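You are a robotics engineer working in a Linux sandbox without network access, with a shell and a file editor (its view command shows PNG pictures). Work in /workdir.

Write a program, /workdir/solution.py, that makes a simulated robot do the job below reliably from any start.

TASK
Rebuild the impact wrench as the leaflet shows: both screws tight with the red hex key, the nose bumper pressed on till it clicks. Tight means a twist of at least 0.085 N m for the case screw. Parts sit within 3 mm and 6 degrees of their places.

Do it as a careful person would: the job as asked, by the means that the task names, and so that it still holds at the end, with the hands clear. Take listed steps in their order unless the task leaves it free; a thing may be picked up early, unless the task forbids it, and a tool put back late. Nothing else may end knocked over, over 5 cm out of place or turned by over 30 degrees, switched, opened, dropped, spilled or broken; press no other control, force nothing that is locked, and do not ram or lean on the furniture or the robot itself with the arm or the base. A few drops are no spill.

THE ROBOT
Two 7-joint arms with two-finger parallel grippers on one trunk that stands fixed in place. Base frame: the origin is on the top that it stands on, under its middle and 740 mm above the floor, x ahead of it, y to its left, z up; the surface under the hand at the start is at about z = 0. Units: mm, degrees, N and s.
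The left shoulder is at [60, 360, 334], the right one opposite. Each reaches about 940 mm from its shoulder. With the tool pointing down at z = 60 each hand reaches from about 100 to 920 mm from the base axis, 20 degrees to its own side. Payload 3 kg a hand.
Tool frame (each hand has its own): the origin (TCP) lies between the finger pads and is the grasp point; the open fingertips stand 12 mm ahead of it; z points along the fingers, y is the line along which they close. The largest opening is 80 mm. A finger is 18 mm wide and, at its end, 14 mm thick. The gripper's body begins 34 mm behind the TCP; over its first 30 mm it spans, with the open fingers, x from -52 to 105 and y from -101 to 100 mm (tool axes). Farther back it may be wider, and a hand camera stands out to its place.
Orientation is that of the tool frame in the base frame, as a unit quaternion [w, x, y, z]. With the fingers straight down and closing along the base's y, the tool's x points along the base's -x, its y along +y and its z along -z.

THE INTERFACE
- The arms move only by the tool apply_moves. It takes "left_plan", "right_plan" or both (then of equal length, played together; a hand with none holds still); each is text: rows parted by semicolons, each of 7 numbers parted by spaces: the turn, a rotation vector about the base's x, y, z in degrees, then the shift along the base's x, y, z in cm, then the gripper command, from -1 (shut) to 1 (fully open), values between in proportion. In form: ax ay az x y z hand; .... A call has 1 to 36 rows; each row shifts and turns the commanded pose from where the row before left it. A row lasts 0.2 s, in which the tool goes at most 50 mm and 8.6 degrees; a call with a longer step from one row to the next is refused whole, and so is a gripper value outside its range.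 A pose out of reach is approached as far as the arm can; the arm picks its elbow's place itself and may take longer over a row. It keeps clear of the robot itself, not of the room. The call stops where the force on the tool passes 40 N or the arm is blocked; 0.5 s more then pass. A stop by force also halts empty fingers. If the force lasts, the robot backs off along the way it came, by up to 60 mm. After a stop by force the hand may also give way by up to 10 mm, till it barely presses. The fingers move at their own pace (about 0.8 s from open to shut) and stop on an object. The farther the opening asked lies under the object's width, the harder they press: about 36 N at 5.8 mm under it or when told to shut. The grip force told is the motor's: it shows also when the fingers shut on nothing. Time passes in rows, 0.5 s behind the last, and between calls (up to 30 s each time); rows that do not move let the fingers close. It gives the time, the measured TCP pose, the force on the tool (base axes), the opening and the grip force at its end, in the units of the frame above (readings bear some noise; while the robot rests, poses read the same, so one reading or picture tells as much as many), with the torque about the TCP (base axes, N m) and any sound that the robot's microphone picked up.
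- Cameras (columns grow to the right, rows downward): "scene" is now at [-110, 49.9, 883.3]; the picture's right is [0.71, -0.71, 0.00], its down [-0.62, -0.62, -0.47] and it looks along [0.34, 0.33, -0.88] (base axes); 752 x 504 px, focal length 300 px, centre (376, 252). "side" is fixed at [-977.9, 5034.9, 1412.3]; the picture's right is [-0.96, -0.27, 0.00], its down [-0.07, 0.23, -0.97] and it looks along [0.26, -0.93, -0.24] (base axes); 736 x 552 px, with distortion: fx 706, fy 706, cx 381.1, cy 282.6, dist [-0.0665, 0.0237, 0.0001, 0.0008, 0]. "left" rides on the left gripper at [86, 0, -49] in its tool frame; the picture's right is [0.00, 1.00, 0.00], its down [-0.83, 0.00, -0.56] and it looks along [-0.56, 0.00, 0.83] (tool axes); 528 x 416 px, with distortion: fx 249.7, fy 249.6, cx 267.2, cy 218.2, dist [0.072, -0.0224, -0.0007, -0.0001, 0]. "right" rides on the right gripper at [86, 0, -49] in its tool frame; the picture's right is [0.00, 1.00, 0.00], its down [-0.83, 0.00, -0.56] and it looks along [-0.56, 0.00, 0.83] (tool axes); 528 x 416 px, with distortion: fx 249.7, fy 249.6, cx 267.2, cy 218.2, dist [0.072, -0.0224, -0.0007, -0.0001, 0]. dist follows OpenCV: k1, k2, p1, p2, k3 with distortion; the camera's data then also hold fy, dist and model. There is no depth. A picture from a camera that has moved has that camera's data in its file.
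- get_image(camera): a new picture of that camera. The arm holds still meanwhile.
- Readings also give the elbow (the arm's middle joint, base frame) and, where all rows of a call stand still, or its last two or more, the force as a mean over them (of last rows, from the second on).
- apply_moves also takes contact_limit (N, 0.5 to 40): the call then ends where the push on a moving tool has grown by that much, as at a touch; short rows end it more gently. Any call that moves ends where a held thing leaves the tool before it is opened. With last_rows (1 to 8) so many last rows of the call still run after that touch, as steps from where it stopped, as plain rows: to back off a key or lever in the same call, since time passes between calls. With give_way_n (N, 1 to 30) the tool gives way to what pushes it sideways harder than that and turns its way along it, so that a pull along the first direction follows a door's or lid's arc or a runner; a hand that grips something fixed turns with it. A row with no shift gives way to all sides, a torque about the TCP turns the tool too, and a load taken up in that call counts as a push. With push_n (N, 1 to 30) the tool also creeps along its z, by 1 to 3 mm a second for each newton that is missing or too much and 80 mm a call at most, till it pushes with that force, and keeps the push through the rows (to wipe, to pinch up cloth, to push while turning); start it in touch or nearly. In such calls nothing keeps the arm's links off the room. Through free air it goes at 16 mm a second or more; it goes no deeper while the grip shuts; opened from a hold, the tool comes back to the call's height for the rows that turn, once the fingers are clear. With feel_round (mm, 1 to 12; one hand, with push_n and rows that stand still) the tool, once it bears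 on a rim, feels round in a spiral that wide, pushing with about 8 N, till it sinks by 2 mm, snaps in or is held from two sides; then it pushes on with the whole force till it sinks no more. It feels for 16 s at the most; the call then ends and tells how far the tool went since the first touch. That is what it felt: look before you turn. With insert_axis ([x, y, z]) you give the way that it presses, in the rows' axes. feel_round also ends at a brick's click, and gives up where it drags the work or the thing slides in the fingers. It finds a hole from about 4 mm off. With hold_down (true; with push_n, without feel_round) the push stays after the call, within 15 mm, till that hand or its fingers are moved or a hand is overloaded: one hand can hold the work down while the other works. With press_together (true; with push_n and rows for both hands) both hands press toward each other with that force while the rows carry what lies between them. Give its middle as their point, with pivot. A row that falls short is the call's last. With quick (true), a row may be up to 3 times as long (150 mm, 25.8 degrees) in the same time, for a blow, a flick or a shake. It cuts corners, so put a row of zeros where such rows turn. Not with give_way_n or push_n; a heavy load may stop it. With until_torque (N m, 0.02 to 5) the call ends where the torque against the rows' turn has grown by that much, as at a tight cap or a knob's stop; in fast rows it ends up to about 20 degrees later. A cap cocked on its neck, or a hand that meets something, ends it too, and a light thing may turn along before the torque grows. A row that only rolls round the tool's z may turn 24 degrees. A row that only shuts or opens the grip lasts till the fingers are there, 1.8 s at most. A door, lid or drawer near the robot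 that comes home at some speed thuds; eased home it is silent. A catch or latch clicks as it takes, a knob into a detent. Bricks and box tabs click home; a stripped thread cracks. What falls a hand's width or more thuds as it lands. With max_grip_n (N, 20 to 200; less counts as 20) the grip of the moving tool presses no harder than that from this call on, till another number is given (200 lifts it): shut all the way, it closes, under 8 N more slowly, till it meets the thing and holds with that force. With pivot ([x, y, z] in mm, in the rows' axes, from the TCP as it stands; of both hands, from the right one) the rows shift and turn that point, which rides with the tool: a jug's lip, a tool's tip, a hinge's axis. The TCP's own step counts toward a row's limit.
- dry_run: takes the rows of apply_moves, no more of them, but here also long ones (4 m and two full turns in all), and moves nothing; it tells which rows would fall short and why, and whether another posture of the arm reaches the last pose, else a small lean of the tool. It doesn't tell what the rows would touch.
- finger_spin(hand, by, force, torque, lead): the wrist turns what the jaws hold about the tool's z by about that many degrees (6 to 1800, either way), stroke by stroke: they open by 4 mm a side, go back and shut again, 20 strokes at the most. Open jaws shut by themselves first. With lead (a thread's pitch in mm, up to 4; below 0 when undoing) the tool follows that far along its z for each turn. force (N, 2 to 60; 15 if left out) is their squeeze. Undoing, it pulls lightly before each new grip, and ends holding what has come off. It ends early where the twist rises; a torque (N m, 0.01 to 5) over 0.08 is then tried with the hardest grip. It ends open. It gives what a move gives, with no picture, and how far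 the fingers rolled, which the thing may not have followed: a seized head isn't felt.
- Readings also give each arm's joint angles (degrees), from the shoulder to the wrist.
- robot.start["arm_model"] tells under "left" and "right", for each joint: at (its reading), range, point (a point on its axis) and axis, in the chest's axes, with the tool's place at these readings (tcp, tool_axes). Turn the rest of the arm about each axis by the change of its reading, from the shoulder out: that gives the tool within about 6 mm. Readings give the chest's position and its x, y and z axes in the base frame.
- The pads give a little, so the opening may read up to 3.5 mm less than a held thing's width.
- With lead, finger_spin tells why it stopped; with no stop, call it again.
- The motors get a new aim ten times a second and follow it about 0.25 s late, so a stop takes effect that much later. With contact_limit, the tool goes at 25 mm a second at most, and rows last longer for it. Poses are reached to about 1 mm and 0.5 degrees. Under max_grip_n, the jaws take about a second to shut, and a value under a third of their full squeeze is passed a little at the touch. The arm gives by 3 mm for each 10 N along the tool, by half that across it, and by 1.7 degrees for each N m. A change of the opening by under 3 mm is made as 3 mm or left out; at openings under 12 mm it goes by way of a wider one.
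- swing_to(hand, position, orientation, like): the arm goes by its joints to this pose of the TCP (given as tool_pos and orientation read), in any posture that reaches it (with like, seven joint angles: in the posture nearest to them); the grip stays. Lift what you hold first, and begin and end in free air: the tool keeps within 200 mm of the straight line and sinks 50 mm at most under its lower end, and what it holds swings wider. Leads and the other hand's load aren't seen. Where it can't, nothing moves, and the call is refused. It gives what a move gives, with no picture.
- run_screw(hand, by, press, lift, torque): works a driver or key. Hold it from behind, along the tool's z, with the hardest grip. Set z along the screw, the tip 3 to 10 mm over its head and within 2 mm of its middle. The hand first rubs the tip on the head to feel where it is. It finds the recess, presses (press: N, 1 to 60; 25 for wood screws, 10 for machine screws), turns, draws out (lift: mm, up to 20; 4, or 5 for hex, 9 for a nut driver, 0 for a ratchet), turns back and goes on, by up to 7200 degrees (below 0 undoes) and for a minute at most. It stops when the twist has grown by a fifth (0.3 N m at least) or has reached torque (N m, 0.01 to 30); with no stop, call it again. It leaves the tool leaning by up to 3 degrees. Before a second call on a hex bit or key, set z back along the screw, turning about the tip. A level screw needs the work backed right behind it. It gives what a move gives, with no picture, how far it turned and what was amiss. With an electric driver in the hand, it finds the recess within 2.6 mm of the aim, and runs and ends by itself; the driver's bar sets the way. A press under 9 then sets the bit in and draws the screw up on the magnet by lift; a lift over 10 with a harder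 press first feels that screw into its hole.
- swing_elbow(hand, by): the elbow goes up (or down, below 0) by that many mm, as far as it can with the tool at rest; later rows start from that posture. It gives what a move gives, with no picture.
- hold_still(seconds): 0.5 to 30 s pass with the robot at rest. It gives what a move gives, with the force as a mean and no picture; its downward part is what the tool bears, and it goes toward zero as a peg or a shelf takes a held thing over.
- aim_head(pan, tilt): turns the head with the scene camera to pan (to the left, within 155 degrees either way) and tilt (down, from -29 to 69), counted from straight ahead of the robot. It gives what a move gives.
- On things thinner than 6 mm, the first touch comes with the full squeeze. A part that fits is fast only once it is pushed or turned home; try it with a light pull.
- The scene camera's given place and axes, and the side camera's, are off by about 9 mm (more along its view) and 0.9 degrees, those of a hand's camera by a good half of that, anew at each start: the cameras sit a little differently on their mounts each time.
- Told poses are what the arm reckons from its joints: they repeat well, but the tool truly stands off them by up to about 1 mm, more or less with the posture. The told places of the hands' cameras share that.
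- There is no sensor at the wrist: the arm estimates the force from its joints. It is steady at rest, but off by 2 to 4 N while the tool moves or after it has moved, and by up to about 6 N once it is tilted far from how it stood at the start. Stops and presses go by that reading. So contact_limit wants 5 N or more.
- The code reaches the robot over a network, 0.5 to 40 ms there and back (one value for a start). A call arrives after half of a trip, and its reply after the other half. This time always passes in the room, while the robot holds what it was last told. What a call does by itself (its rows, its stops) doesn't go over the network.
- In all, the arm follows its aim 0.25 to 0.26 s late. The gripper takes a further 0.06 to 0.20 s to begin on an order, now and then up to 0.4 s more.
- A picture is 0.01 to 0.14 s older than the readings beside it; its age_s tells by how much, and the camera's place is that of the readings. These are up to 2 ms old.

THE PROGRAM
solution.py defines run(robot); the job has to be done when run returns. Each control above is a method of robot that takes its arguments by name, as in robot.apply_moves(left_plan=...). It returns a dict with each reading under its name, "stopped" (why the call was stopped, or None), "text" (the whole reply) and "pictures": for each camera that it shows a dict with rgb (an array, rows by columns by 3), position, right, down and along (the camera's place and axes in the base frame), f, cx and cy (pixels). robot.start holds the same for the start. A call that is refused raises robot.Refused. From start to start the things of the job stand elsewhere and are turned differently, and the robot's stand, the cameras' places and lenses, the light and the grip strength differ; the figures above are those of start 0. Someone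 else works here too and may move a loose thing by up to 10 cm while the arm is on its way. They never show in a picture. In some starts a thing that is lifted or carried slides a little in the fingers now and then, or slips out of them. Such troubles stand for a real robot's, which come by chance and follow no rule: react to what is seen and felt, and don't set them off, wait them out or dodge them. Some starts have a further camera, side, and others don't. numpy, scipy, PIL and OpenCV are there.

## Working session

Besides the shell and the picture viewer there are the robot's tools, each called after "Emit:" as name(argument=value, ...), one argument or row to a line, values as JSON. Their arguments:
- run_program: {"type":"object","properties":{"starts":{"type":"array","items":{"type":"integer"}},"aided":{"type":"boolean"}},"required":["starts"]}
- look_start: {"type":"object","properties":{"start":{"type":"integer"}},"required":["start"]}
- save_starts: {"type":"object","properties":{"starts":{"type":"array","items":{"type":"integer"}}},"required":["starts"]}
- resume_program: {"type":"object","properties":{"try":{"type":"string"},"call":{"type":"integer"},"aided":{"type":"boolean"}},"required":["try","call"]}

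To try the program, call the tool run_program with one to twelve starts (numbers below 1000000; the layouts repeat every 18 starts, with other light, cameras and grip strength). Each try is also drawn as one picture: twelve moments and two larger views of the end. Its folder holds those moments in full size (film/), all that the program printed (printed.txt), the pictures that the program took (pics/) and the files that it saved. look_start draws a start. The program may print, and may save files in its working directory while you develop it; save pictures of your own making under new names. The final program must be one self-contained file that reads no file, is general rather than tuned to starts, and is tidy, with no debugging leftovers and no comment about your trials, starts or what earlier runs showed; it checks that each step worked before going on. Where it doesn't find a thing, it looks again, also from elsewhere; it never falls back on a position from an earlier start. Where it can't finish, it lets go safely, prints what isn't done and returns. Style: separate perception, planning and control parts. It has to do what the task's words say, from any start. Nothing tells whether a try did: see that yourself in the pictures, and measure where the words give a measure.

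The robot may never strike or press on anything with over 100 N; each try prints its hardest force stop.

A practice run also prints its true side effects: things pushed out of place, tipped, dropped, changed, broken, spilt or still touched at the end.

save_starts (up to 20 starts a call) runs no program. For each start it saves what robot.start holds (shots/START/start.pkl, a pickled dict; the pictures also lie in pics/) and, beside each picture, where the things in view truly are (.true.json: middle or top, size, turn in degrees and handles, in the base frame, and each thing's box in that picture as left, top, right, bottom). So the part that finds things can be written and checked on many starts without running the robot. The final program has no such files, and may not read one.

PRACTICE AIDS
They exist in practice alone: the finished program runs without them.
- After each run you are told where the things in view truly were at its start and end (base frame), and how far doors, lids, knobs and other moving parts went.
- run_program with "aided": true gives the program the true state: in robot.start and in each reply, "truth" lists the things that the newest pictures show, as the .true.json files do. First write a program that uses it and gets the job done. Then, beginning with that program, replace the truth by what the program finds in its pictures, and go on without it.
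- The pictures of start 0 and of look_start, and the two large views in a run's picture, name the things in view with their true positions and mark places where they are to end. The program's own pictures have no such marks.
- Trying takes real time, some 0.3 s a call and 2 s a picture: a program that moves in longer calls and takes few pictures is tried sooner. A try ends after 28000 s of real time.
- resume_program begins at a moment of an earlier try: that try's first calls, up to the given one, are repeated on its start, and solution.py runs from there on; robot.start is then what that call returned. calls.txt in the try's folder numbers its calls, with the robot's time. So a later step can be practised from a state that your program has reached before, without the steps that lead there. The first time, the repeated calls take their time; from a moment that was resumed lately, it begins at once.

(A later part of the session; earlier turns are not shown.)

```bash
cd /workdir; cat src/a_head.py src/b_parts.py; head -c 1500 src/b_shapes.py
```

```text
"""Rebuild the impact wrench on its jig, following the steps of the leaflet.

Lengths are mm, angles degrees and poses 4 x 4 matrices in the base frame.
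The file has five parts: geometry, shapes, perception, planning and control.
"""
from copy import copy
from dataclasses import dataclass, field, replace
from functools import cached_property, partial

import cv2
import numpy as np
from scipy import ndimage
from scipy.spatial.transform import Rotation


class Trouble(Exception):
    """A step did not work out."""


    """A part is not where it was: it has slipped out of the fingers, or someone has moved it."""

    def __init__(self, kind, place):
        super().__init__(f"the {kind.name} does not stay where it is meant to be")
        self.kind, self.place = kind, place


# =============================================================================
# Geometry
# =============================================================================

def pose(xyz=(0, 0, 0), turn=(0, 0, 0)):
    """The pose at xyz, turned by a rotation vector."""
    matrix = np.eye(4)
    matrix[:3, :3] = cv2.Rodrigues(np.radians(np.array(turn, float)))[0]
    matrix[:3, 3] = xyz
    return matrix


def standing(xyz, yaw=0.0):
    """The pose of an upright thing."""
    return pose(xyz, (0, 0, yaw))


def pointing_down(xyz, yaw=0.0):
    """The pose of a tool that points down, its camera looking toward the bearing yaw."""
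    return standing(xyz, yaw) @ pose(turn=(0, 180, 0))


def shifted(matrix, by):
    return pose(by) @ matrix


def raised(matrix, by):
    return shifted(matrix, (0, 0, by))


def inverse(matrix):
    return np.linalg.inv(matrix)


def moved(matrix, points):
    return np.asarray(points, float) @ matrix[:3, :3].T + matrix[:3, 3]


def turn_between(start, end):
    """The rotation vector, about the base axes, that takes one pose to another."""
    return Rotation.from_matrix(end[:3, :3] @ start[:3, :3].T).as_rotvec(degrees=True)


def way_between(start, end):
    """The turn and the shift that take one pose to another."""
    return np.r_[turn_between(start, end), end[:3, 3] - start[:3, 3]]


def yaw_of(matrix):
    """The turn about the vertical, for upright things and for tools that point down."""
    return float(np.degrees(np.arctan2(-matrix[0, 1], matrix[1, 1])))


def tilt_of(matrix):
    return float(np.degrees(np.arccos(np.clip(matrix[2, 2], -1, 1))))


def wrapped(angle, period=360.0):
    return (angle + period / 2) % period - period / 2


def length(vector):
    return np.linalg.norm(vector, axis=-1)


def apart(a, b):
    """The level distance between two poses."""
    return float(length(a[:2, 3] - b[:2, 3]))


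def heading(angle):
    return np.array([np.cos(np.radians(angle)), np.sin(np.radians(angle)), 0.0])


STEEL = Paint((-0.22, -0.34, -0.1), (-0.12, -0.19, 0.9))
SLATE = Paint((-0.23, -0.38, -0.9), (-0.12, -0.22, 0.0))
BLACK = Paint((-0.25, -0.35, -3.0), (0.05, 0.03, -0.65))
PAPER = Paint((-0.2, -0.3, -0.2), (-0.08, -0.12, 0.8))
BRASS = Paint((-0.1, 0.25, -0.6), (0.12, 1.5, 0.8))
BLUE = Paint((-1.5, -1.5, -1.5), (-0.24, -0.48, 0.3))
TEAL = Paint((-0.42, -0.42, -1.0), (-0.26, -0.24, 0.2))
ORANGE = Paint((0.15, 0.05, -0.7), (0.5, 0.45, 0.6))
PURPLE = Paint((0.1, -1.0, -1.0), (0.5, -0.5, 0.2))
RED = Paint((0.3, -0.35, -1.5), (1.6, -0.05, 0.3))

PIN_RADIUS, PIN_BEARINGS, HOLE_RADIUS, PLATE_HEIGHT = 13.5, (0, 120, 240), 41.0, 70.0
KEY_HOLE, SCREW_HOLES = (0, 0, 4), ((0, 75, 4), (0, 125, 4))


def turned(tubes, rims, paint, inside, outside, flanks=()):
    """A round shape of tubes. Its edges and its patch of colour are level circles (radius, z)."""
    return Shape(tubes, [circle(radius, z) for radius, z in rims], flanks, [Patch(paint, rings(*inside), rings(*outside))])


def hammer_shape():
    body = Tube(25.8, 0, 20, 7.4)
    solids, edges = [body], [circle(25.6, 19.6), circle(7.4, 19.4), circle(25.8, 0.3)]
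    for side in (0, 180):
        lug = np.array([14 * heading(side - 23.5)] + [25.3 * heading(side + a) for a in np.linspace(-23.5, 23.5, 5)]
                       + [14 * heading(side + 23.5)])[:, :2]
        solids.append(Prism(lug, 20, 27))
        edges += border(lug, 26.9)
    return Shape(solids, edges, [body], [Patch(STEEL, rings((12, 20), (21, 20)), rings((35, 12)))],
                 turns=range(-90, 90, 10))


def anvil_shape():
    wings, square = rectangle(5.5, 23.6), rectangle(6.3, 6.3)
    collar, shaft = Tube(11, 0, 7.3), Tube(9.25, 7.3, 35.3)
    edges = border(wings, 7.3) + border(wings, 0.2) + border(square, 48.2) + uprights(square, 35.3, 48)
    patch = Patch(BLACK, np.r_[lattice([0], [0], [5, 25, 42]), lattice([0], [-20, -13, 13, 20], [4])],
                  np.r_[lattice([-17, 17], [-17, 0, 17], [3]), lattice([0], [-31, 31], [3])])
    return Shape([Prism(wings, 0, 7.3), Prism(square, 35.3, 49), collar, shaft],
                 edges + [circle(11, 0.2), circle(9.25, 35.3)], [shaft], [patch], range(0, 180, 12), (-10, -5, 0, 5, 10))


def case_shape():
    solids, flanks = [Tube(31, 0, 77), Tube(16, 77, 91, 10.2)], [Tube(31, 2, 70)]
    edges = [circle(radius, z) for radius, z in ((30.9, 76.9), (31.1, 73.1), (31, 1.2), (16, 79.5), (16.1, 90.6), (9.95, 91.1))]
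    for side in (1, -1):
        at = (HOLE_RADIUS * side, 0)
        solids += [Tube(7.4, 0, 59.6, at=at), Prism(rectangle(6, 7.4, (35 * side, 0)), 0, 59.6)]
        edges += [circle(7.35, 59.9, at, (-90 * side, 180 - 90 * side)), circle(3.05, 59.4, at, count=24)]
        edges += [line((31 * side, y, 59.9), (*at[:1], y, 59.9)) for y in (7.35, -7.35)]
        flanks.append(Tube(7.35, 2, 56, at=at))
    patch = Patch(STEEL, rings((25, 78), (13, 90)), rings((50, 75)))
    return Shape(solids, edges, flanks, [patch], turns=range(-90, 90, 6))


def screw_shape():
    edges = [circle(4.65, 71.8), circle(4.7, 65.9), circle(2.75, 71.9), circle(2.6, 0.2)]
    patch = Patch(BLACK, np.r_[lattice([0], [0], [69, 62, 55]), rings((2.5, 70), count=4)], rings((10, 70)))
    return Shape([Tube(4.9, 66, 71.8), Tube(2.9, 0, 66)], edges, [Tube(4.8, 66.5, 71.3), Tube(2.9, 1, 65)], [patch])


def key_shape():
    edges = [line((-33, y, 114.2), (33, y, 114.2), 30) for y in (7.05, -7.05)] + [circle(2.6, 0.2)]
    edges += [line((x, -4, z), (x, 4, z), 10) for x in (37.4, -37.4) for z in (115.3, 100.2)]
    patch = Patch(RED, lattice([0, -16, 16, -32, 32], [-2, 2], [112]),
                  np.r_[lattice([-25, 0, 25], [-17, 17], [112]), lattice([-47, 47], [0], [112])])
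    return Shape([Prism(rectangle(37.6, 7.3), 100.2, 114.4), Tube(2.7, 0, 101)], edges, [Tube(2.85, 1, 80)], [patch],
                 range(0, 180, 10), (-6, -3, 0, 3, 6))


def plate_shape():
    """The motor's plate with its three pins and two screw holes; its top is at z = 0."""
    middle, ear = 33.8, 8.8
    spread = np.degrees(np.arccos((middle - ear) / HOLE_RADIUS))
    pins = [Tube(2.4, 0, 12, at=PIN_RADIUS * heading(angle)[:2]) for angle in PIN_BEARINGS]
    solids, edges = [Tube(5.2, 0, 10), Tube(middle, -8, 0)] + pins, []
    for side in (90, 270):
        hole = HOLE_RADIUS * heading(side)
        solids.append(Tube(ear, -8, 0, 3.7, hole[:2]))
        edges += [circle(middle, -0.2, arc=(side + spread, side + 180 - spread)), circle(3.75, 0, hole[:2]),
                  circle(ear, -0.2, hole[:2], (side - spread, side + spread))]
        edges += [line(middle * heading(angle) - (0, 0, 0.2), hole + ear * heading(angle) - (0, 0, 0.2))
                  for angle in (side - spread, side + spread)]
    return Shape(solids, edges, turns=(-1, 0, 1))


def jig_shape():
    """The wrench's motor, grip and battery, clamped on their board, in the frame of the plate."""
    board = rectangle(110, 60, (60, 0))
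    solids = [Prism(board, -70, -58), Tube(32, -58, -8), Prism(rectangle(56, 18, (78, 0)), -58, -21),
              Prism(rectangle(13, 8, (55, 0)), -58, -13), Prism(rectangle(13, 30, (145.5, 0)), -58, -8),
              Prism(rectangle(3, 23, (103, 0)), -58, -16), Prism(rectangle(3, 45, (103, 0)), -58, -52)]
    patches = [Patch(STEEL, rings((22, 0), (29, 0)), np.r_[rings((56, 0)), lattice([-41], [-15, 0, 15], [0])]),
               Patch(PURPLE, lattice([140, 151], [-22, 0, 22], [-8]), lattice([145], [-44, 44], [-8]))]
    return Shape(solids + PLATE.solids, PLATE.curves + border(board, -58), [], patches, range(0, 360, 8), range(-8, 9, 2))


def rack_shape():
    """The block that holds the key and the screws, in the frame of the key's hole."""
    block = rectangle(18, 85, (0, 60))
    patches = [Patch(TEAL, lattice([11, -11], [10, -18, 40, 100, 138], [46]),
                     np.r_[lattice([-32, 32], [-10, 60, 130], [46]), lattice([-8, 8], [-37, 157], [46])]),
               Patch(RED, rings((2, 116), count=4), lattice([0], [120], [116]))]
    edges = border(block, 46) + [circle(4, 46, hole[:2]) for hole in (KEY_HOLE, *SCREW_HOLES)]
    return Shape([Prism(block, 0, 46), Prism(rectangle(12, 107, (0, 60)), 0, 6)], edges, [], patches,
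                 range(0, 360, 6), range(-4, 5, 2))


def leaflet_shape():
    """The leaflet leans back from its foot; its frame is at the middle of that edge."""
    lean = np.array([[1, 0, 0], [0, 1, 0], [0.51, 0, 1]])
    across = [0, -200, -150, -100, -50, 50, 100, 150, 200]
    patches = [Patch(PAPER, lattice([0], across, [8, 20]) @ lean, lattice([-10, -22], across, [0])),
               Patch(PAPER, lattice([0], [-202, 202], [8, 30, 60]) @ lean, lattice([0], [-222, 222], [8, 30, 60]) @ lean)]
    steps = [Prism(rectangle(96.5 - 8.5 * step, 210, (96.5 + 8.5 * step, 0)), 0, 33.2 * (step + 1)) for step in range(8)]
    return Shape(steps, patches=patches, yaws=range(-30, 31, 2))


def pads_shape(gap):
    """The edges of the black finger pads that the hand's camera sees, in the tool frame."""
    runs = [((8.1, 2.5, 9.9), (8.1, 9, 9.9), 9), ((8.1, 9.7, 9), (8.1, 9.7, -5), 12),
            ((6, 8.1, -6), (-7, 8.1, -6), 12), ((-8.1, 1.5, -6), (-8.1, 7.5, -6), 8)]
    edges = [line(*(np.add(end, (0, gap / 2, 0)) * (1, side, 1) for end in ends), count)
             for *ends, count in runs for side in (1, -1)]
    return Shape([Tube(1, -100, -99)], edges)


def fingers_shape(gap):
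    """What the fingers hide from the hand's camera, in the tool frame."""
    pieces = [(9, 0, 12, -10, 11), (10, 2, 18, -18, 8), (10, 6, 28, -28, -8), (10, 12, 40, -45, -20)]
    return Shape([Prism(rectangle(half_x, (outer - inner) / 2, (0, side * (gap + inner + outer) / 2)), low, high)
                  for half_x, inner, outer, low, high in pieces for side in (1, -1)])


PLATE = plate_shape()
JIG, RACK, LEAFLET = jig_shape(), rack_shape(), leaflet_shape()
STAND = Shape([Tube(14, 0, 15), Prism(rectangle(12, 34), 0, 5)])


@dataclass(eq=False)
class Kind:
    """A kind of loose part. Its frame is at the middle of its foot."""
    name: str
    shape: Shape
    width: float            # across the place where it is gripped
    floor: float            # how far above its foot the fingertips stay
    period: float = 0       # the turn after which it looks the same; 0 if it is round
    level: float = 0        # the height of its foot where it waits
    sunk: float = 0         # how deep it stands in its holder there
    turns: tuple = ()       # the only bearings from which it can be gripped, if there are such
    swing: float = 0        # how far it may swing between the pads
    slide: float = 0        # how far off the middle of the pads it is best held
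    creep: float = 1        # how readily it shifts between the pads in use

    def __post_init__(self):
        self.height = self.shape.corners[:, 2].max()
        self.reach = self.shape.reach
        self.opening, self.release = self.width + 16, self.width + 8
        self.close_look = max(40, self.height + 12 - self.floor, self.sunk + 5)
        self.hovers = (max(120 - self.floor - self.level, self.close_look + 25), self.close_look + 25,
                       max(self.close_look, self.sunk + 20))


GEAR = Kind("planet gear", turned([Tube(7.8, 0, 9.7, 2.9)], [(2.5, 9.8), (7.55, 10.1)], BRASS, [(5, 9.5)], [(15, 5)]),
            16.3, 1.5)
SPINDLE = Kind("ring gear spindle",
               turned([Tube(26.9, 0, 16.2), Tube(6.9, 16, 60.5), Tube(3.8, 60, 67.8)], [(26.9, 16.2), (26.8, 1), (2.75, 68)],
                      SLATE, [(13, 16), (22, 16)], [(36, 8)], [Tube(6.8, 16, 60)]), 13.9, 36, swing=10)
SEAT = Kind("spring seat",
            turned([Tube(17.9, 0, 2.7), Tube(10.4, 2.7, 12, 7.4)], [(17.85, 2.6), (10.3, 12.3), (7.2, 11.8)],
                   STEEL, [(14.5, 3), (9, 12)], [(25, 2)]), 21.4, 6.5)
SPRING = Kind("hammer spring",
              turned([Tube(16.1, 0, 20.4, 13)], [(15.95, 20.4), (12.85, 20.3), (16, 3.15)],
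                     BLUE, [(14.5, 19), (14.5, 10)], [(25, 10)], [Tube(16, 2, 19)]), 33, 8)
HAMMER = Kind("striking hammer", hammer_shape(), 52, 3, 180)
ANVIL = Kind("square drive anvil", anvil_shape(), 18.4, 14, 180, swing=10)
WASHER = Kind("thrust washer", turned([Tube(17.8, 0, 3, 10.2)], [(17.7, 3.3), (10.2, 3.5)], ORANGE, [(14, 3)], [(24, 3), (4, 3)]),
              36, -3.5, level=12, sunk=4, swing=66)
CASE = Kind("hammer case", case_shape(), 32, 80.5, 180, swing=10)
SCREW = Kind("case screw", screw_shape(), 10, 63, level=4, sunk=42, swing=14, slide=3)
KEY = Kind("red hex key", key_shape(), 15, 98, 180, level=4, sunk=42, turns=(0, 180), swing=10, creep=3)
BUMPER = Kind("nose bumper",
              turned([Tube(21.3, 0, 11.6, 16.4)], [(21.35, 11.6), (16.1, 12), (21.2, 1.8)],
                     BLACK, [(19, 11), (19, 3)], [(29, 6), (5, 3)], [Tube(21, 0, 11)]), 43, 1.5)
COUNTS = {GEAR: 3, SPINDLE: 1, SEAT: 1, SPRING: 1, HAMMER: 1, ANVIL: 1, WASHER: 1, CASE: 1, SCREW: 2, KEY: 1, BUMPER: 1}

# =============================================================================
# Shapes
# =============================================================================

SKIN = 0.3


@dataclass
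class Tube:
    """An upright cylinder, solid or bored."""
    radius: float
    low: float
    high: float
    bore: float = 0.0
    at: tuple = (0.0, 0.0)

    def blocks(self, points, rays):
        """Whether each ray, from its point to the eye, runs through this solid."""
        with np.errstate(divide="ignore", invalid="ignore"):
            ends = (np.array([[self.low + SKIN], [self.high - SKIN]]) - points[:, 2]) / rays[:, 2]
        first, last = np.clip(ends.min(0), 0, 1), np.clip(ends.max(0), 0, 1)
        start, run = points[:, :2] - self.at, rays[:, :2]
        closest = np.clip(-(start * run).sum(1) / np.maximum((run * run).sum(1), 1e-9), first, last)
        near, far_a, far_b = (length(start + run * t[:, None]) for t in (closest, first, last))
        return (last > first) & (near < self.radius - SKIN) & (np.maximum(far_a, far_b) > self.bore + SKIN * (self.bore > 0))

    def corners(self):
        ring = circle(self.radius, 0, self.at, count=20)[0]
        return np.r_[ring + (0, 0, self.low), ring + (0, 0, self.high)]

    def column(self, where):
        x, y, top = moved(where, (*self.at, self.high))
        return x, y, 0, 0, 0, self.radius, top


@dataclass
class Prism:
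    """An upright convex prism; its outline runs counterclockwise."""
    outline: np.ndarray
```

```bash
cd /workdir; cat src/f_work.py
```

```text
class Mover:
    """Moves the arms through the air, and takes things and puts them down."""

    def __init__(self, robot):
        self.link = Link(robot)
        self.hands = {side: Hand(self.link, side) for side in OTHER}
        self.bench = Bench()
        self.planner = Planner(self.hands, self.bench)
        self.eyes = Eyes(self.link, self.bench)

    def travel(self, hand, joints, tool=None):
        other = self.hands[OTHER[hand.side]]
        load = load_of(hand.load.kind, hand.load.grip) if hand.load else ()
        room, body = self.bench.room(), other.planner.body(other.joints)
        way = (hand.planner.way(hand.joints, joints, [Bench.COVER, room], body, load, 120)
               or hand.planner.way(hand.joints, joints, [room], body, load))
        if way is None:
            raise Trouble(f"the {hand.side} arm has no free way")
        for stop in way[:-1]:
            hand.swing(stop)
        hand.swing(way[-1], tool)

    def park(self, hand, joints=ArmPlanner.PARKS[0]):
        if np.abs(hand.joints - joints).max() > 10:
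            self.travel(hand, joints)

    def go(self, reach):
        self.park(self.hands[OTHER[reach.side]], reach.park)
        self.travel(self.hands[reach.side], reach.joints, reach.hover)

    def rise(self, hand, height):
        """Go up till the fingers, or what they hold, are at that height, or as far as the arm can."""
        lowest = hand.held_pose[2, 3] if hand.load else hand.pose[2, 3] - FINGERTIP
        targets = [raised(hand.pose, share * (height - lowest)) for share in (1, 0.7, 0.4, 0.2)]
        for target in targets if height > lowest + 5 else []:
            if hand.can_glide(target):
                hand.glide(target)
                return

    def inspect(self, hand, thing):
        """Look at a loose thing from above, if the arm can. Whether it is still there."""
        for distance, slant in ((200, 10), (200, 30), (280, 20)):
            reach = self.planner.looking(hand.side, thing.pose[:3, 3], distance + thing.kind.height, slant)
            if reach:
                self.go(reach)
                return self.eyes.find(hand, thing, others=True)
        return True

    def grasp(self, thing, reach):
        """Try one grip. Whether the thing is now held; it is not if it was not where it was thought to be."""
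        hand, kind = self.hands[reach.side], thing.kind
        grip = inverse(thing.pose) @ reach.tool
        camera_looks_flat = (reach.tool @ MOUNT)[2, 2] > -0.7
        if camera_looks_flat and not self.inspect(hand, thing):
            return False
        self.go(reach)
        hand.set_fingers(kind.opening)
        for close in (False, True):
            if close:
                hand.glide(backed_off(thing.pose @ grip, kind.close_look))
            there = self.eyes.find(hand, thing, others=not close)
            tool = thing.pose @ grip
            if not there or self.planner.hand_cost([tool, backed_off(tool, 35)], kind.opening, self.bench.room(thing), 1.5) is None:
                self.rise(hand, 120)
                return False
        if not hand.can_glide(tool):
            self.rise(hand, 120)
            raise Trouble("the grip is out of reach")
        if not hand.glide(tool, step=5, contact_limit=8)["stopped"]:
            hand.settle(tool)
            hand.set_fingers(0)
            if -4.5 < hand.gap - kind.width < 2:
                self.bench.things.remove(thing)
                hand.hold(thing)
                hand.glide(raised(hand.pose, kind.sunk + 5), step=10)
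                self.rise(hand, max(120, self.bench.height_at(thing.pose) + 15))
                return True
            hand.set_fingers(kind.opening)
        hand.glide(backed_off(tool, kind.close_look))
        self.rise(hand, 120)
        raise Trouble(f"the fingers did not get round the {kind.name}")

    def take(self, thing, seat=None):
        """Take a thing, if need be after getting it, or what is in the way, to a free place. Gives the hand."""
        failed = []
        for _ in range(10):
            if thing not in self.bench.things:
                raise Gone(thing.kind, thing.pose)
            reach = self.planner.taking(thing, seat, failed)
            if reach is None:
                self.make_room(thing, seat, failed)
                continue
            try:
                if self.grasp(thing, reach):
                    return self.hands[reach.side]
            except Trouble:
                failed.append(reach)
        raise Trouble(f"could not take the {thing.kind.name}")

    def make_room(self, thing, seat, failed):
        """Move a thing that cannot be taken for its seat, or else what is in the way of that, to a free place."""
        if seat and thing.kind not in (WASHER, SCREW) and self.planner.taking(thing, None, failed):
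            return self.set_down(self.take(thing), seat)
        blocker = self.planner.blocker(thing, failed)
        if blocker is None:
            raise Trouble(f"there is no room for the hand round the {thing.kind.name}")
        self.set_down(self.take(blocker))

    def bring(self, hand, seat):
        """Carry the held thing to above its seat. Gives the pose that it is to have there."""
        failed = []
        for _ in range(5):
            reach = self.planner.placing(hand.side, hand.load.thing, hand.load.grip, seat, failed)
            if reach is None:
                break
            try:
                self.go(reach)
                if hand.can_glide(reach.tool):
                    return reach.tool @ inverse(hand.load.grip)
            except Trouble:
                pass
            failed.append(reach)
        raise Trouble(f"could not bring the {hand.load.kind.name} to its place")

    def line_up(self, hand, seat, goal=None):
        """Hold the thing just over its seat, going by what the camera sees. Gives the tool's pose at the seat."""
        for _ in range(3):
            goal, grip = self.bring(hand, seat) if goal is None else goal, hand.load.grip
            target = self.eyes.aim(hand, goal, seat.landmark)
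            if length(turn_between(grip, hand.load.grip)) < 5:
                hand.glide(raised(target, seat.entry + 5), step=10)
                target = self.eyes.aim(hand, goal, seat.landmark)
            if length(turn_between(grip, hand.load.grip)) < 5:
                hand.glide(raised(target, seat.entry + 3))
                hand.settle(raised(target, seat.entry + 3))
                return target
            self.rise(hand, seat.pose[2, 3] + seat.top + 20)
            goal = None
        raise Trouble(f"the {hand.load.kind.name} keeps turning in the fingers")

    def is_home(self, hand, depth):
        """Whether the held thing has gone down to a depth. It may have slid in the fingers on the way."""
        if hand.held_pose[2, 3] - depth > 3.5:
            self.eyes.correct_grip(self.eyes.look(hand), hand)
        return hand.held_pose[2, 3] - depth < 3.5

    def insert(self, hand, seat):
        """Lower the held thing into its seat, slowly where it may touch. Gives its pose there."""
        depth = seat.pose[2, 3]
        for _ in range(3):
            mouth = target = self.line_up(hand, seat)
            if seat.end:
                target = shifted(mouth, moved(self.bench.plate, seat.end) - (mouth @ inverse(hand.load.grip))[:3, 3])
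            hand.glide(raised(mouth, max(seat.entry - 4, 4)), raised(target, 4), raised(target, -3),
                       step=(1.3, 2.5, 1.0), contact_limit=6)
            if hand.held_pose[2, 3] - depth > 2:
                hand.play(np.zeros((5, 6)), push_n=7, insert_axis=[0, 0, -1])
            if not self.is_home(hand, depth):
                hand.play(np.zeros((3, 6)), push_n=10, feel_round=3, insert_axis=[0, 0, -1])
            if self.is_home(hand, depth):
                return standing((*hand.held_pose[:2, 3], depth), yaw_of(hand.held_pose))
            hand.glide(raised(hand.pose, depth + seat.entry + 5 - hand.held_pose[2, 3]), step=10)
            self.rise(hand, depth + seat.top + 10)
        raise Trouble(f"the {hand.load.kind.name} does not go in")

    def let_go(self, hand, where):
        """Open the fingers and lift them clear. Gives the thing that they held."""
        thing, hand.load = hand.load.thing, None
        thing.pose = where
        hand.set_fingers(thing.kind.release)
        hand.glide(raised(hand.pose, 15), step=8)
        self.rise(hand, max(125, self.bench.height_at(where) + 25, where[2, 3] + thing.kind.height + 25))
        return thing

    def put(self, hand, seat):
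        """Leave the held thing loose at a place on the bench or in its holder."""
        thing = self.let_go(hand, self.insert(hand, seat))
        self.bench.things.append(thing)
        if not self.eyes.find(hand, thing):
            raise Gone(thing.kind, thing.pose)

    def set_down(self, hand, then=None):
        seat = self.planner.spare_seat(hand, then)
        if seat is None:
            raise Trouble(f"there is no free place for the {hand.load.kind.name}")
        self.put(hand, seat)

    def lay_down(self, hand):
        """Lower the held thing, however it lies in the fingers, till it meets a free place of the bench."""
        kind = hand.load.kind
        for seat in self.planner.free_places(hand.side, hand.load.thing):
            reach = self.planner.hovering(hand.side, raised(seat.pose, kind.height + 40))
            if reach:
                self.go(reach)
                hand.glide(raised(reach.tool, FINGERTIP - reach.tool[2, 3]), step=3, contact_limit=6)
                self.let_go(hand, seat.pose)
                raise Gone(kind, seat.pose)

    def put_back(self):
        """Leave what the hands hold where it was taken from, or else on the bench."""
        for hand in self.hands.values():
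            try:
                if hand.load:
                    self.put(hand, home_of(hand.load.thing))
            except Trouble:
                if hand.load:
                    self.lay_down(hand)


class Worker(Mover):
    """Does the steps of the job."""

    SPOTS = [("left", 400, 400), ("left", 390, 100), ("left", 190, -60), ("left", 270, -330),
             ("right", 400, -280), ("right", 380, -20), ("right", 180, 150), ("right", 280, 400)]
    TWIST = 0.15

    def __init__(self, robot):
        super().__init__(robot)
        self.key_home = KEY_HOME

    def views_of(self, spots, slant=0):
        """Pictures of places on the bench, from high above."""
        views = []
        for side, x, y in spots:
            hand, reach = self.hands[side], self.planner.looking(side, (x, y, 0), 340, slant)
            if reach:
                self.go(reach)
                if hand.gap < 70:
                    hand.set_fingers(80)
                views.append(self.eyes.look(hand))
        return views

    def calibrate(self, hand):
        """Picture the plate from three sides, turning only the last joint, to true the hand's camera."""
        for height in (110, 135):
            reach = self.planner.hovering(hand.side, raised(self.bench.plate, height))
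            if reach:
                self.park(self.hands[OTHER[hand.side]], reach.park)
                views = []
                for roll in sorted((-160, -45, 75), reverse=hand.joints[6] > -45):
                    self.travel(hand, np.r_[reach.joints[:6], roll])
                    views.append(self.eyes.look(hand))
                if self.eyes.true_camera(views):
                    return
        raise Trouble(f"the {hand.side} camera does not show the motor's plate well")

    def survey(self):
        """Learn how the cameras sit and where all things are."""
        views = self.views_of(self.SPOTS)
        for camera in self.eyes.cameras.values():
            self.eyes.place_camera([view for view in views if view.source is camera])
        if not self.eyes.find_fixtures(views):
            views += self.views_of(self.SPOTS, slant=20)
            if not self.eyes.find_fixtures(views):
                raise Trouble("the jig, the rack or the leaflet is not to be seen")
        for side in ("right", "left"):
            self.calibrate(self.hands[side])
        self.eyes.take_stock(views)
        self.search()
        rack_yaw = yaw_of(self.bench.fixtures[RACK])
        for washer in self.bench.loose(WASHER):
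            self.bench.fixtures[STAND] = standing((*washer.pose[:2, 3], 0), rack_yaw)
        for key in self.bench.loose(KEY):
            self.key_home = replace(KEY_HOME, pose=standing(KEY_HOLE, yaw_of(key.pose) - rack_yaw))

    def search(self, place=None):
        """Look for the parts that are missing: round the place where one was last, then all over the bench."""
        rounds = [(self.SPOTS, 0), (self.SPOTS, 20)]
        if place is not None:
            x, y = place[:2, 3]
            rounds.insert(0, ([("left" if y > 0 else "right", x, y)], 0))
        for spots, slant in rounds:
            if self.bench.missing():
                self.eyes.take_stock(self.views_of(spots, slant))

    def fetch(self, kind, seat):
        """Have a part of a kind in a grip that suits a seat. Gives the hand."""
        for hand in self.hands.values():
            if hand.load and hand.load.kind is kind and self.planner.can_place(hand, seat):
                return hand
        self.put_back()
        if not self.bench.loose(kind):
            self.search()
        if not self.bench.loose(kind):
            raise Trouble(f"the {kind.name} is not to be seen")
        return self.take(min(self.bench.loose(kind), key=lambda thing: apart(thing.pose, seat.pose)), seat)

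    def confirm(self, hand, kind, where):
        """Look, from several sides if need be, whether a part sits at a pose. If so, gives it as a fitted thing."""
        seen = self.eyes.seated(hand, kind, where)
        for bearing in (90, 210):
            reach = seen is None and self.planner.looking(hand.side, where[:3, 3], kind.height + 190, 30,
                                                          yaw_of(hand.pose) + bearing + np.array([0, -30, 30]))
            if reach:
                self.go(reach)
                seen = self.eyes.seated(hand, kind, where)
        if seen is None:
            return None
        self.bench.things.append(Thing(kind, seen, fitted=True))
        return self.bench.things[-1]

    def leave_seated(self, hand, seat, where):
        """Let go of a part in its seat, and make sure that it sits there. Gives the part."""
        kind = self.let_go(hand, where).kind
        thing = self.confirm(hand, kind, raised(where, -seat.drop))
        if thing is None:
            raise Gone(kind, where)
        return thing

    def fit(self, kind, seat):
        """Put a part in its seat, unless it has got there by itself. If it sits askew, put it in once more."""
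        seat = self.bench.resolve(seat)
        hand = self.hands["left" if seat.pose[1, 3] > 0 else "right"]
        thing = kind in self.bench.missing() and self.confirm(hand, kind, raised(seat.pose, -seat.drop))
        for _ in range(2):
            if thing and seat.admits(thing.pose):
                return
            if thing:
                thing.fitted = False
            hand = self.fetch(kind, seat)
            thing = self.leave_seated(hand, seat, self.insert(hand, seat))

    def tighten(self, seat):
        """Turn a screw in with the key till the twist rises with the head down on the case."""
        seat = self.bench.resolve(seat)
        hand, goal = self.fetch(KEY, seat), None
        for _ in range(12):
            self.line_up(hand, seat, goal)
            reply = hand.call("run_screw", hand=hand.side, by=4000, press=10, lift=5, torque=self.TWIST)
            depth = seat.pose[2, 3] - hand.held_pose[2, 3]
            hand.glide(backed_off(hand.pose, max(depth, 0) + 8), step=4)
            if "twist" in (reply["stopped"] or "") and depth > 6:
                return self.rise(hand, 190)
            goal = standing(seat.pose[:3, 3], yaw_of(hand.held_pose))
        self.rise(hand, 190)
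        raise Trouble("a screw does not come tight")

    def return_key(self):
        seat = self.bench.resolve(self.key_home)
        if not any(apart(key.pose, seat.pose) < 10 for key in self.bench.loose(KEY)):
            self.put(self.fetch(KEY, seat), seat)

    def press_bumper(self):
        """Press the bumper over the nose, harder each time, till it clicks."""
        seat = self.bench.resolve(NOSE)
        hand = self.fetch(BUMPER, seat)
        for limit in (6, 34, 38):
            target = self.line_up(hand, seat)
            self.link.sounds.clear()
            hand.glide(raised(target, -3 - limit / 3), step=1.2, contact_limit=limit)
            for force in (16, 22, 29):
                if not self.link.clicked:
                    hand.play(np.zeros((8, 6)), push_n=force)
            if self.link.clicked:
                return self.leave_seated(hand, seat, target @ inverse(hand.load.grip))
            hand.glide(raised(target, seat.top + 10), step=10)
        raise Trouble("the nose bumper does not click on")

    def persist(self, step):
        """Do a step. After a mishap, put things in order and do it again."""
        mishap = None
        for _ in range(6):
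            try:
                if isinstance(mishap, Gone):
                    for hand in self.hands.values():
                        self.rise(hand, 130)
                    self.search(mishap.place)
                elif mishap:
                    self.put_back()
                return step()
            except (Gone, Trouble) as error:
                mishap = error
        raise Trouble(str(mishap))

    def withdraw(self):
        """Let go of what is still held, and lift the hands clear."""
        for move in (self.put_back, *(partial(self.rise, hand, 330) for hand in self.hands.values())):
            try:
                move()
            except (Gone, Trouble) as error:
                print(f"While leaving: {error}")

    def steps(self):
        """The job, as words and what does them."""
        return [("find the parts", self.survey),
                *((f"fit a {kind.name}", partial(self.fit, kind, seat)) for kind, seat in ASSEMBLY),
                *(("tighten a case screw", partial(self.tighten, seat)) for seat in SCREW_HEADS),
                ("put the key back", self.return_key),
                ("press the nose bumper on", self.press_bumper)]


def run(robot):
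    worker = Worker(robot)
    steps = worker.steps()
    try:
        while steps:
            worker.persist(steps[0][1])
            steps.pop(0)
    except Trouble as trouble:
        print(f"Stopped because {trouble}. Not done: {'; '.join(words for words, _ in steps)}.")
    worker.withdraw()
```

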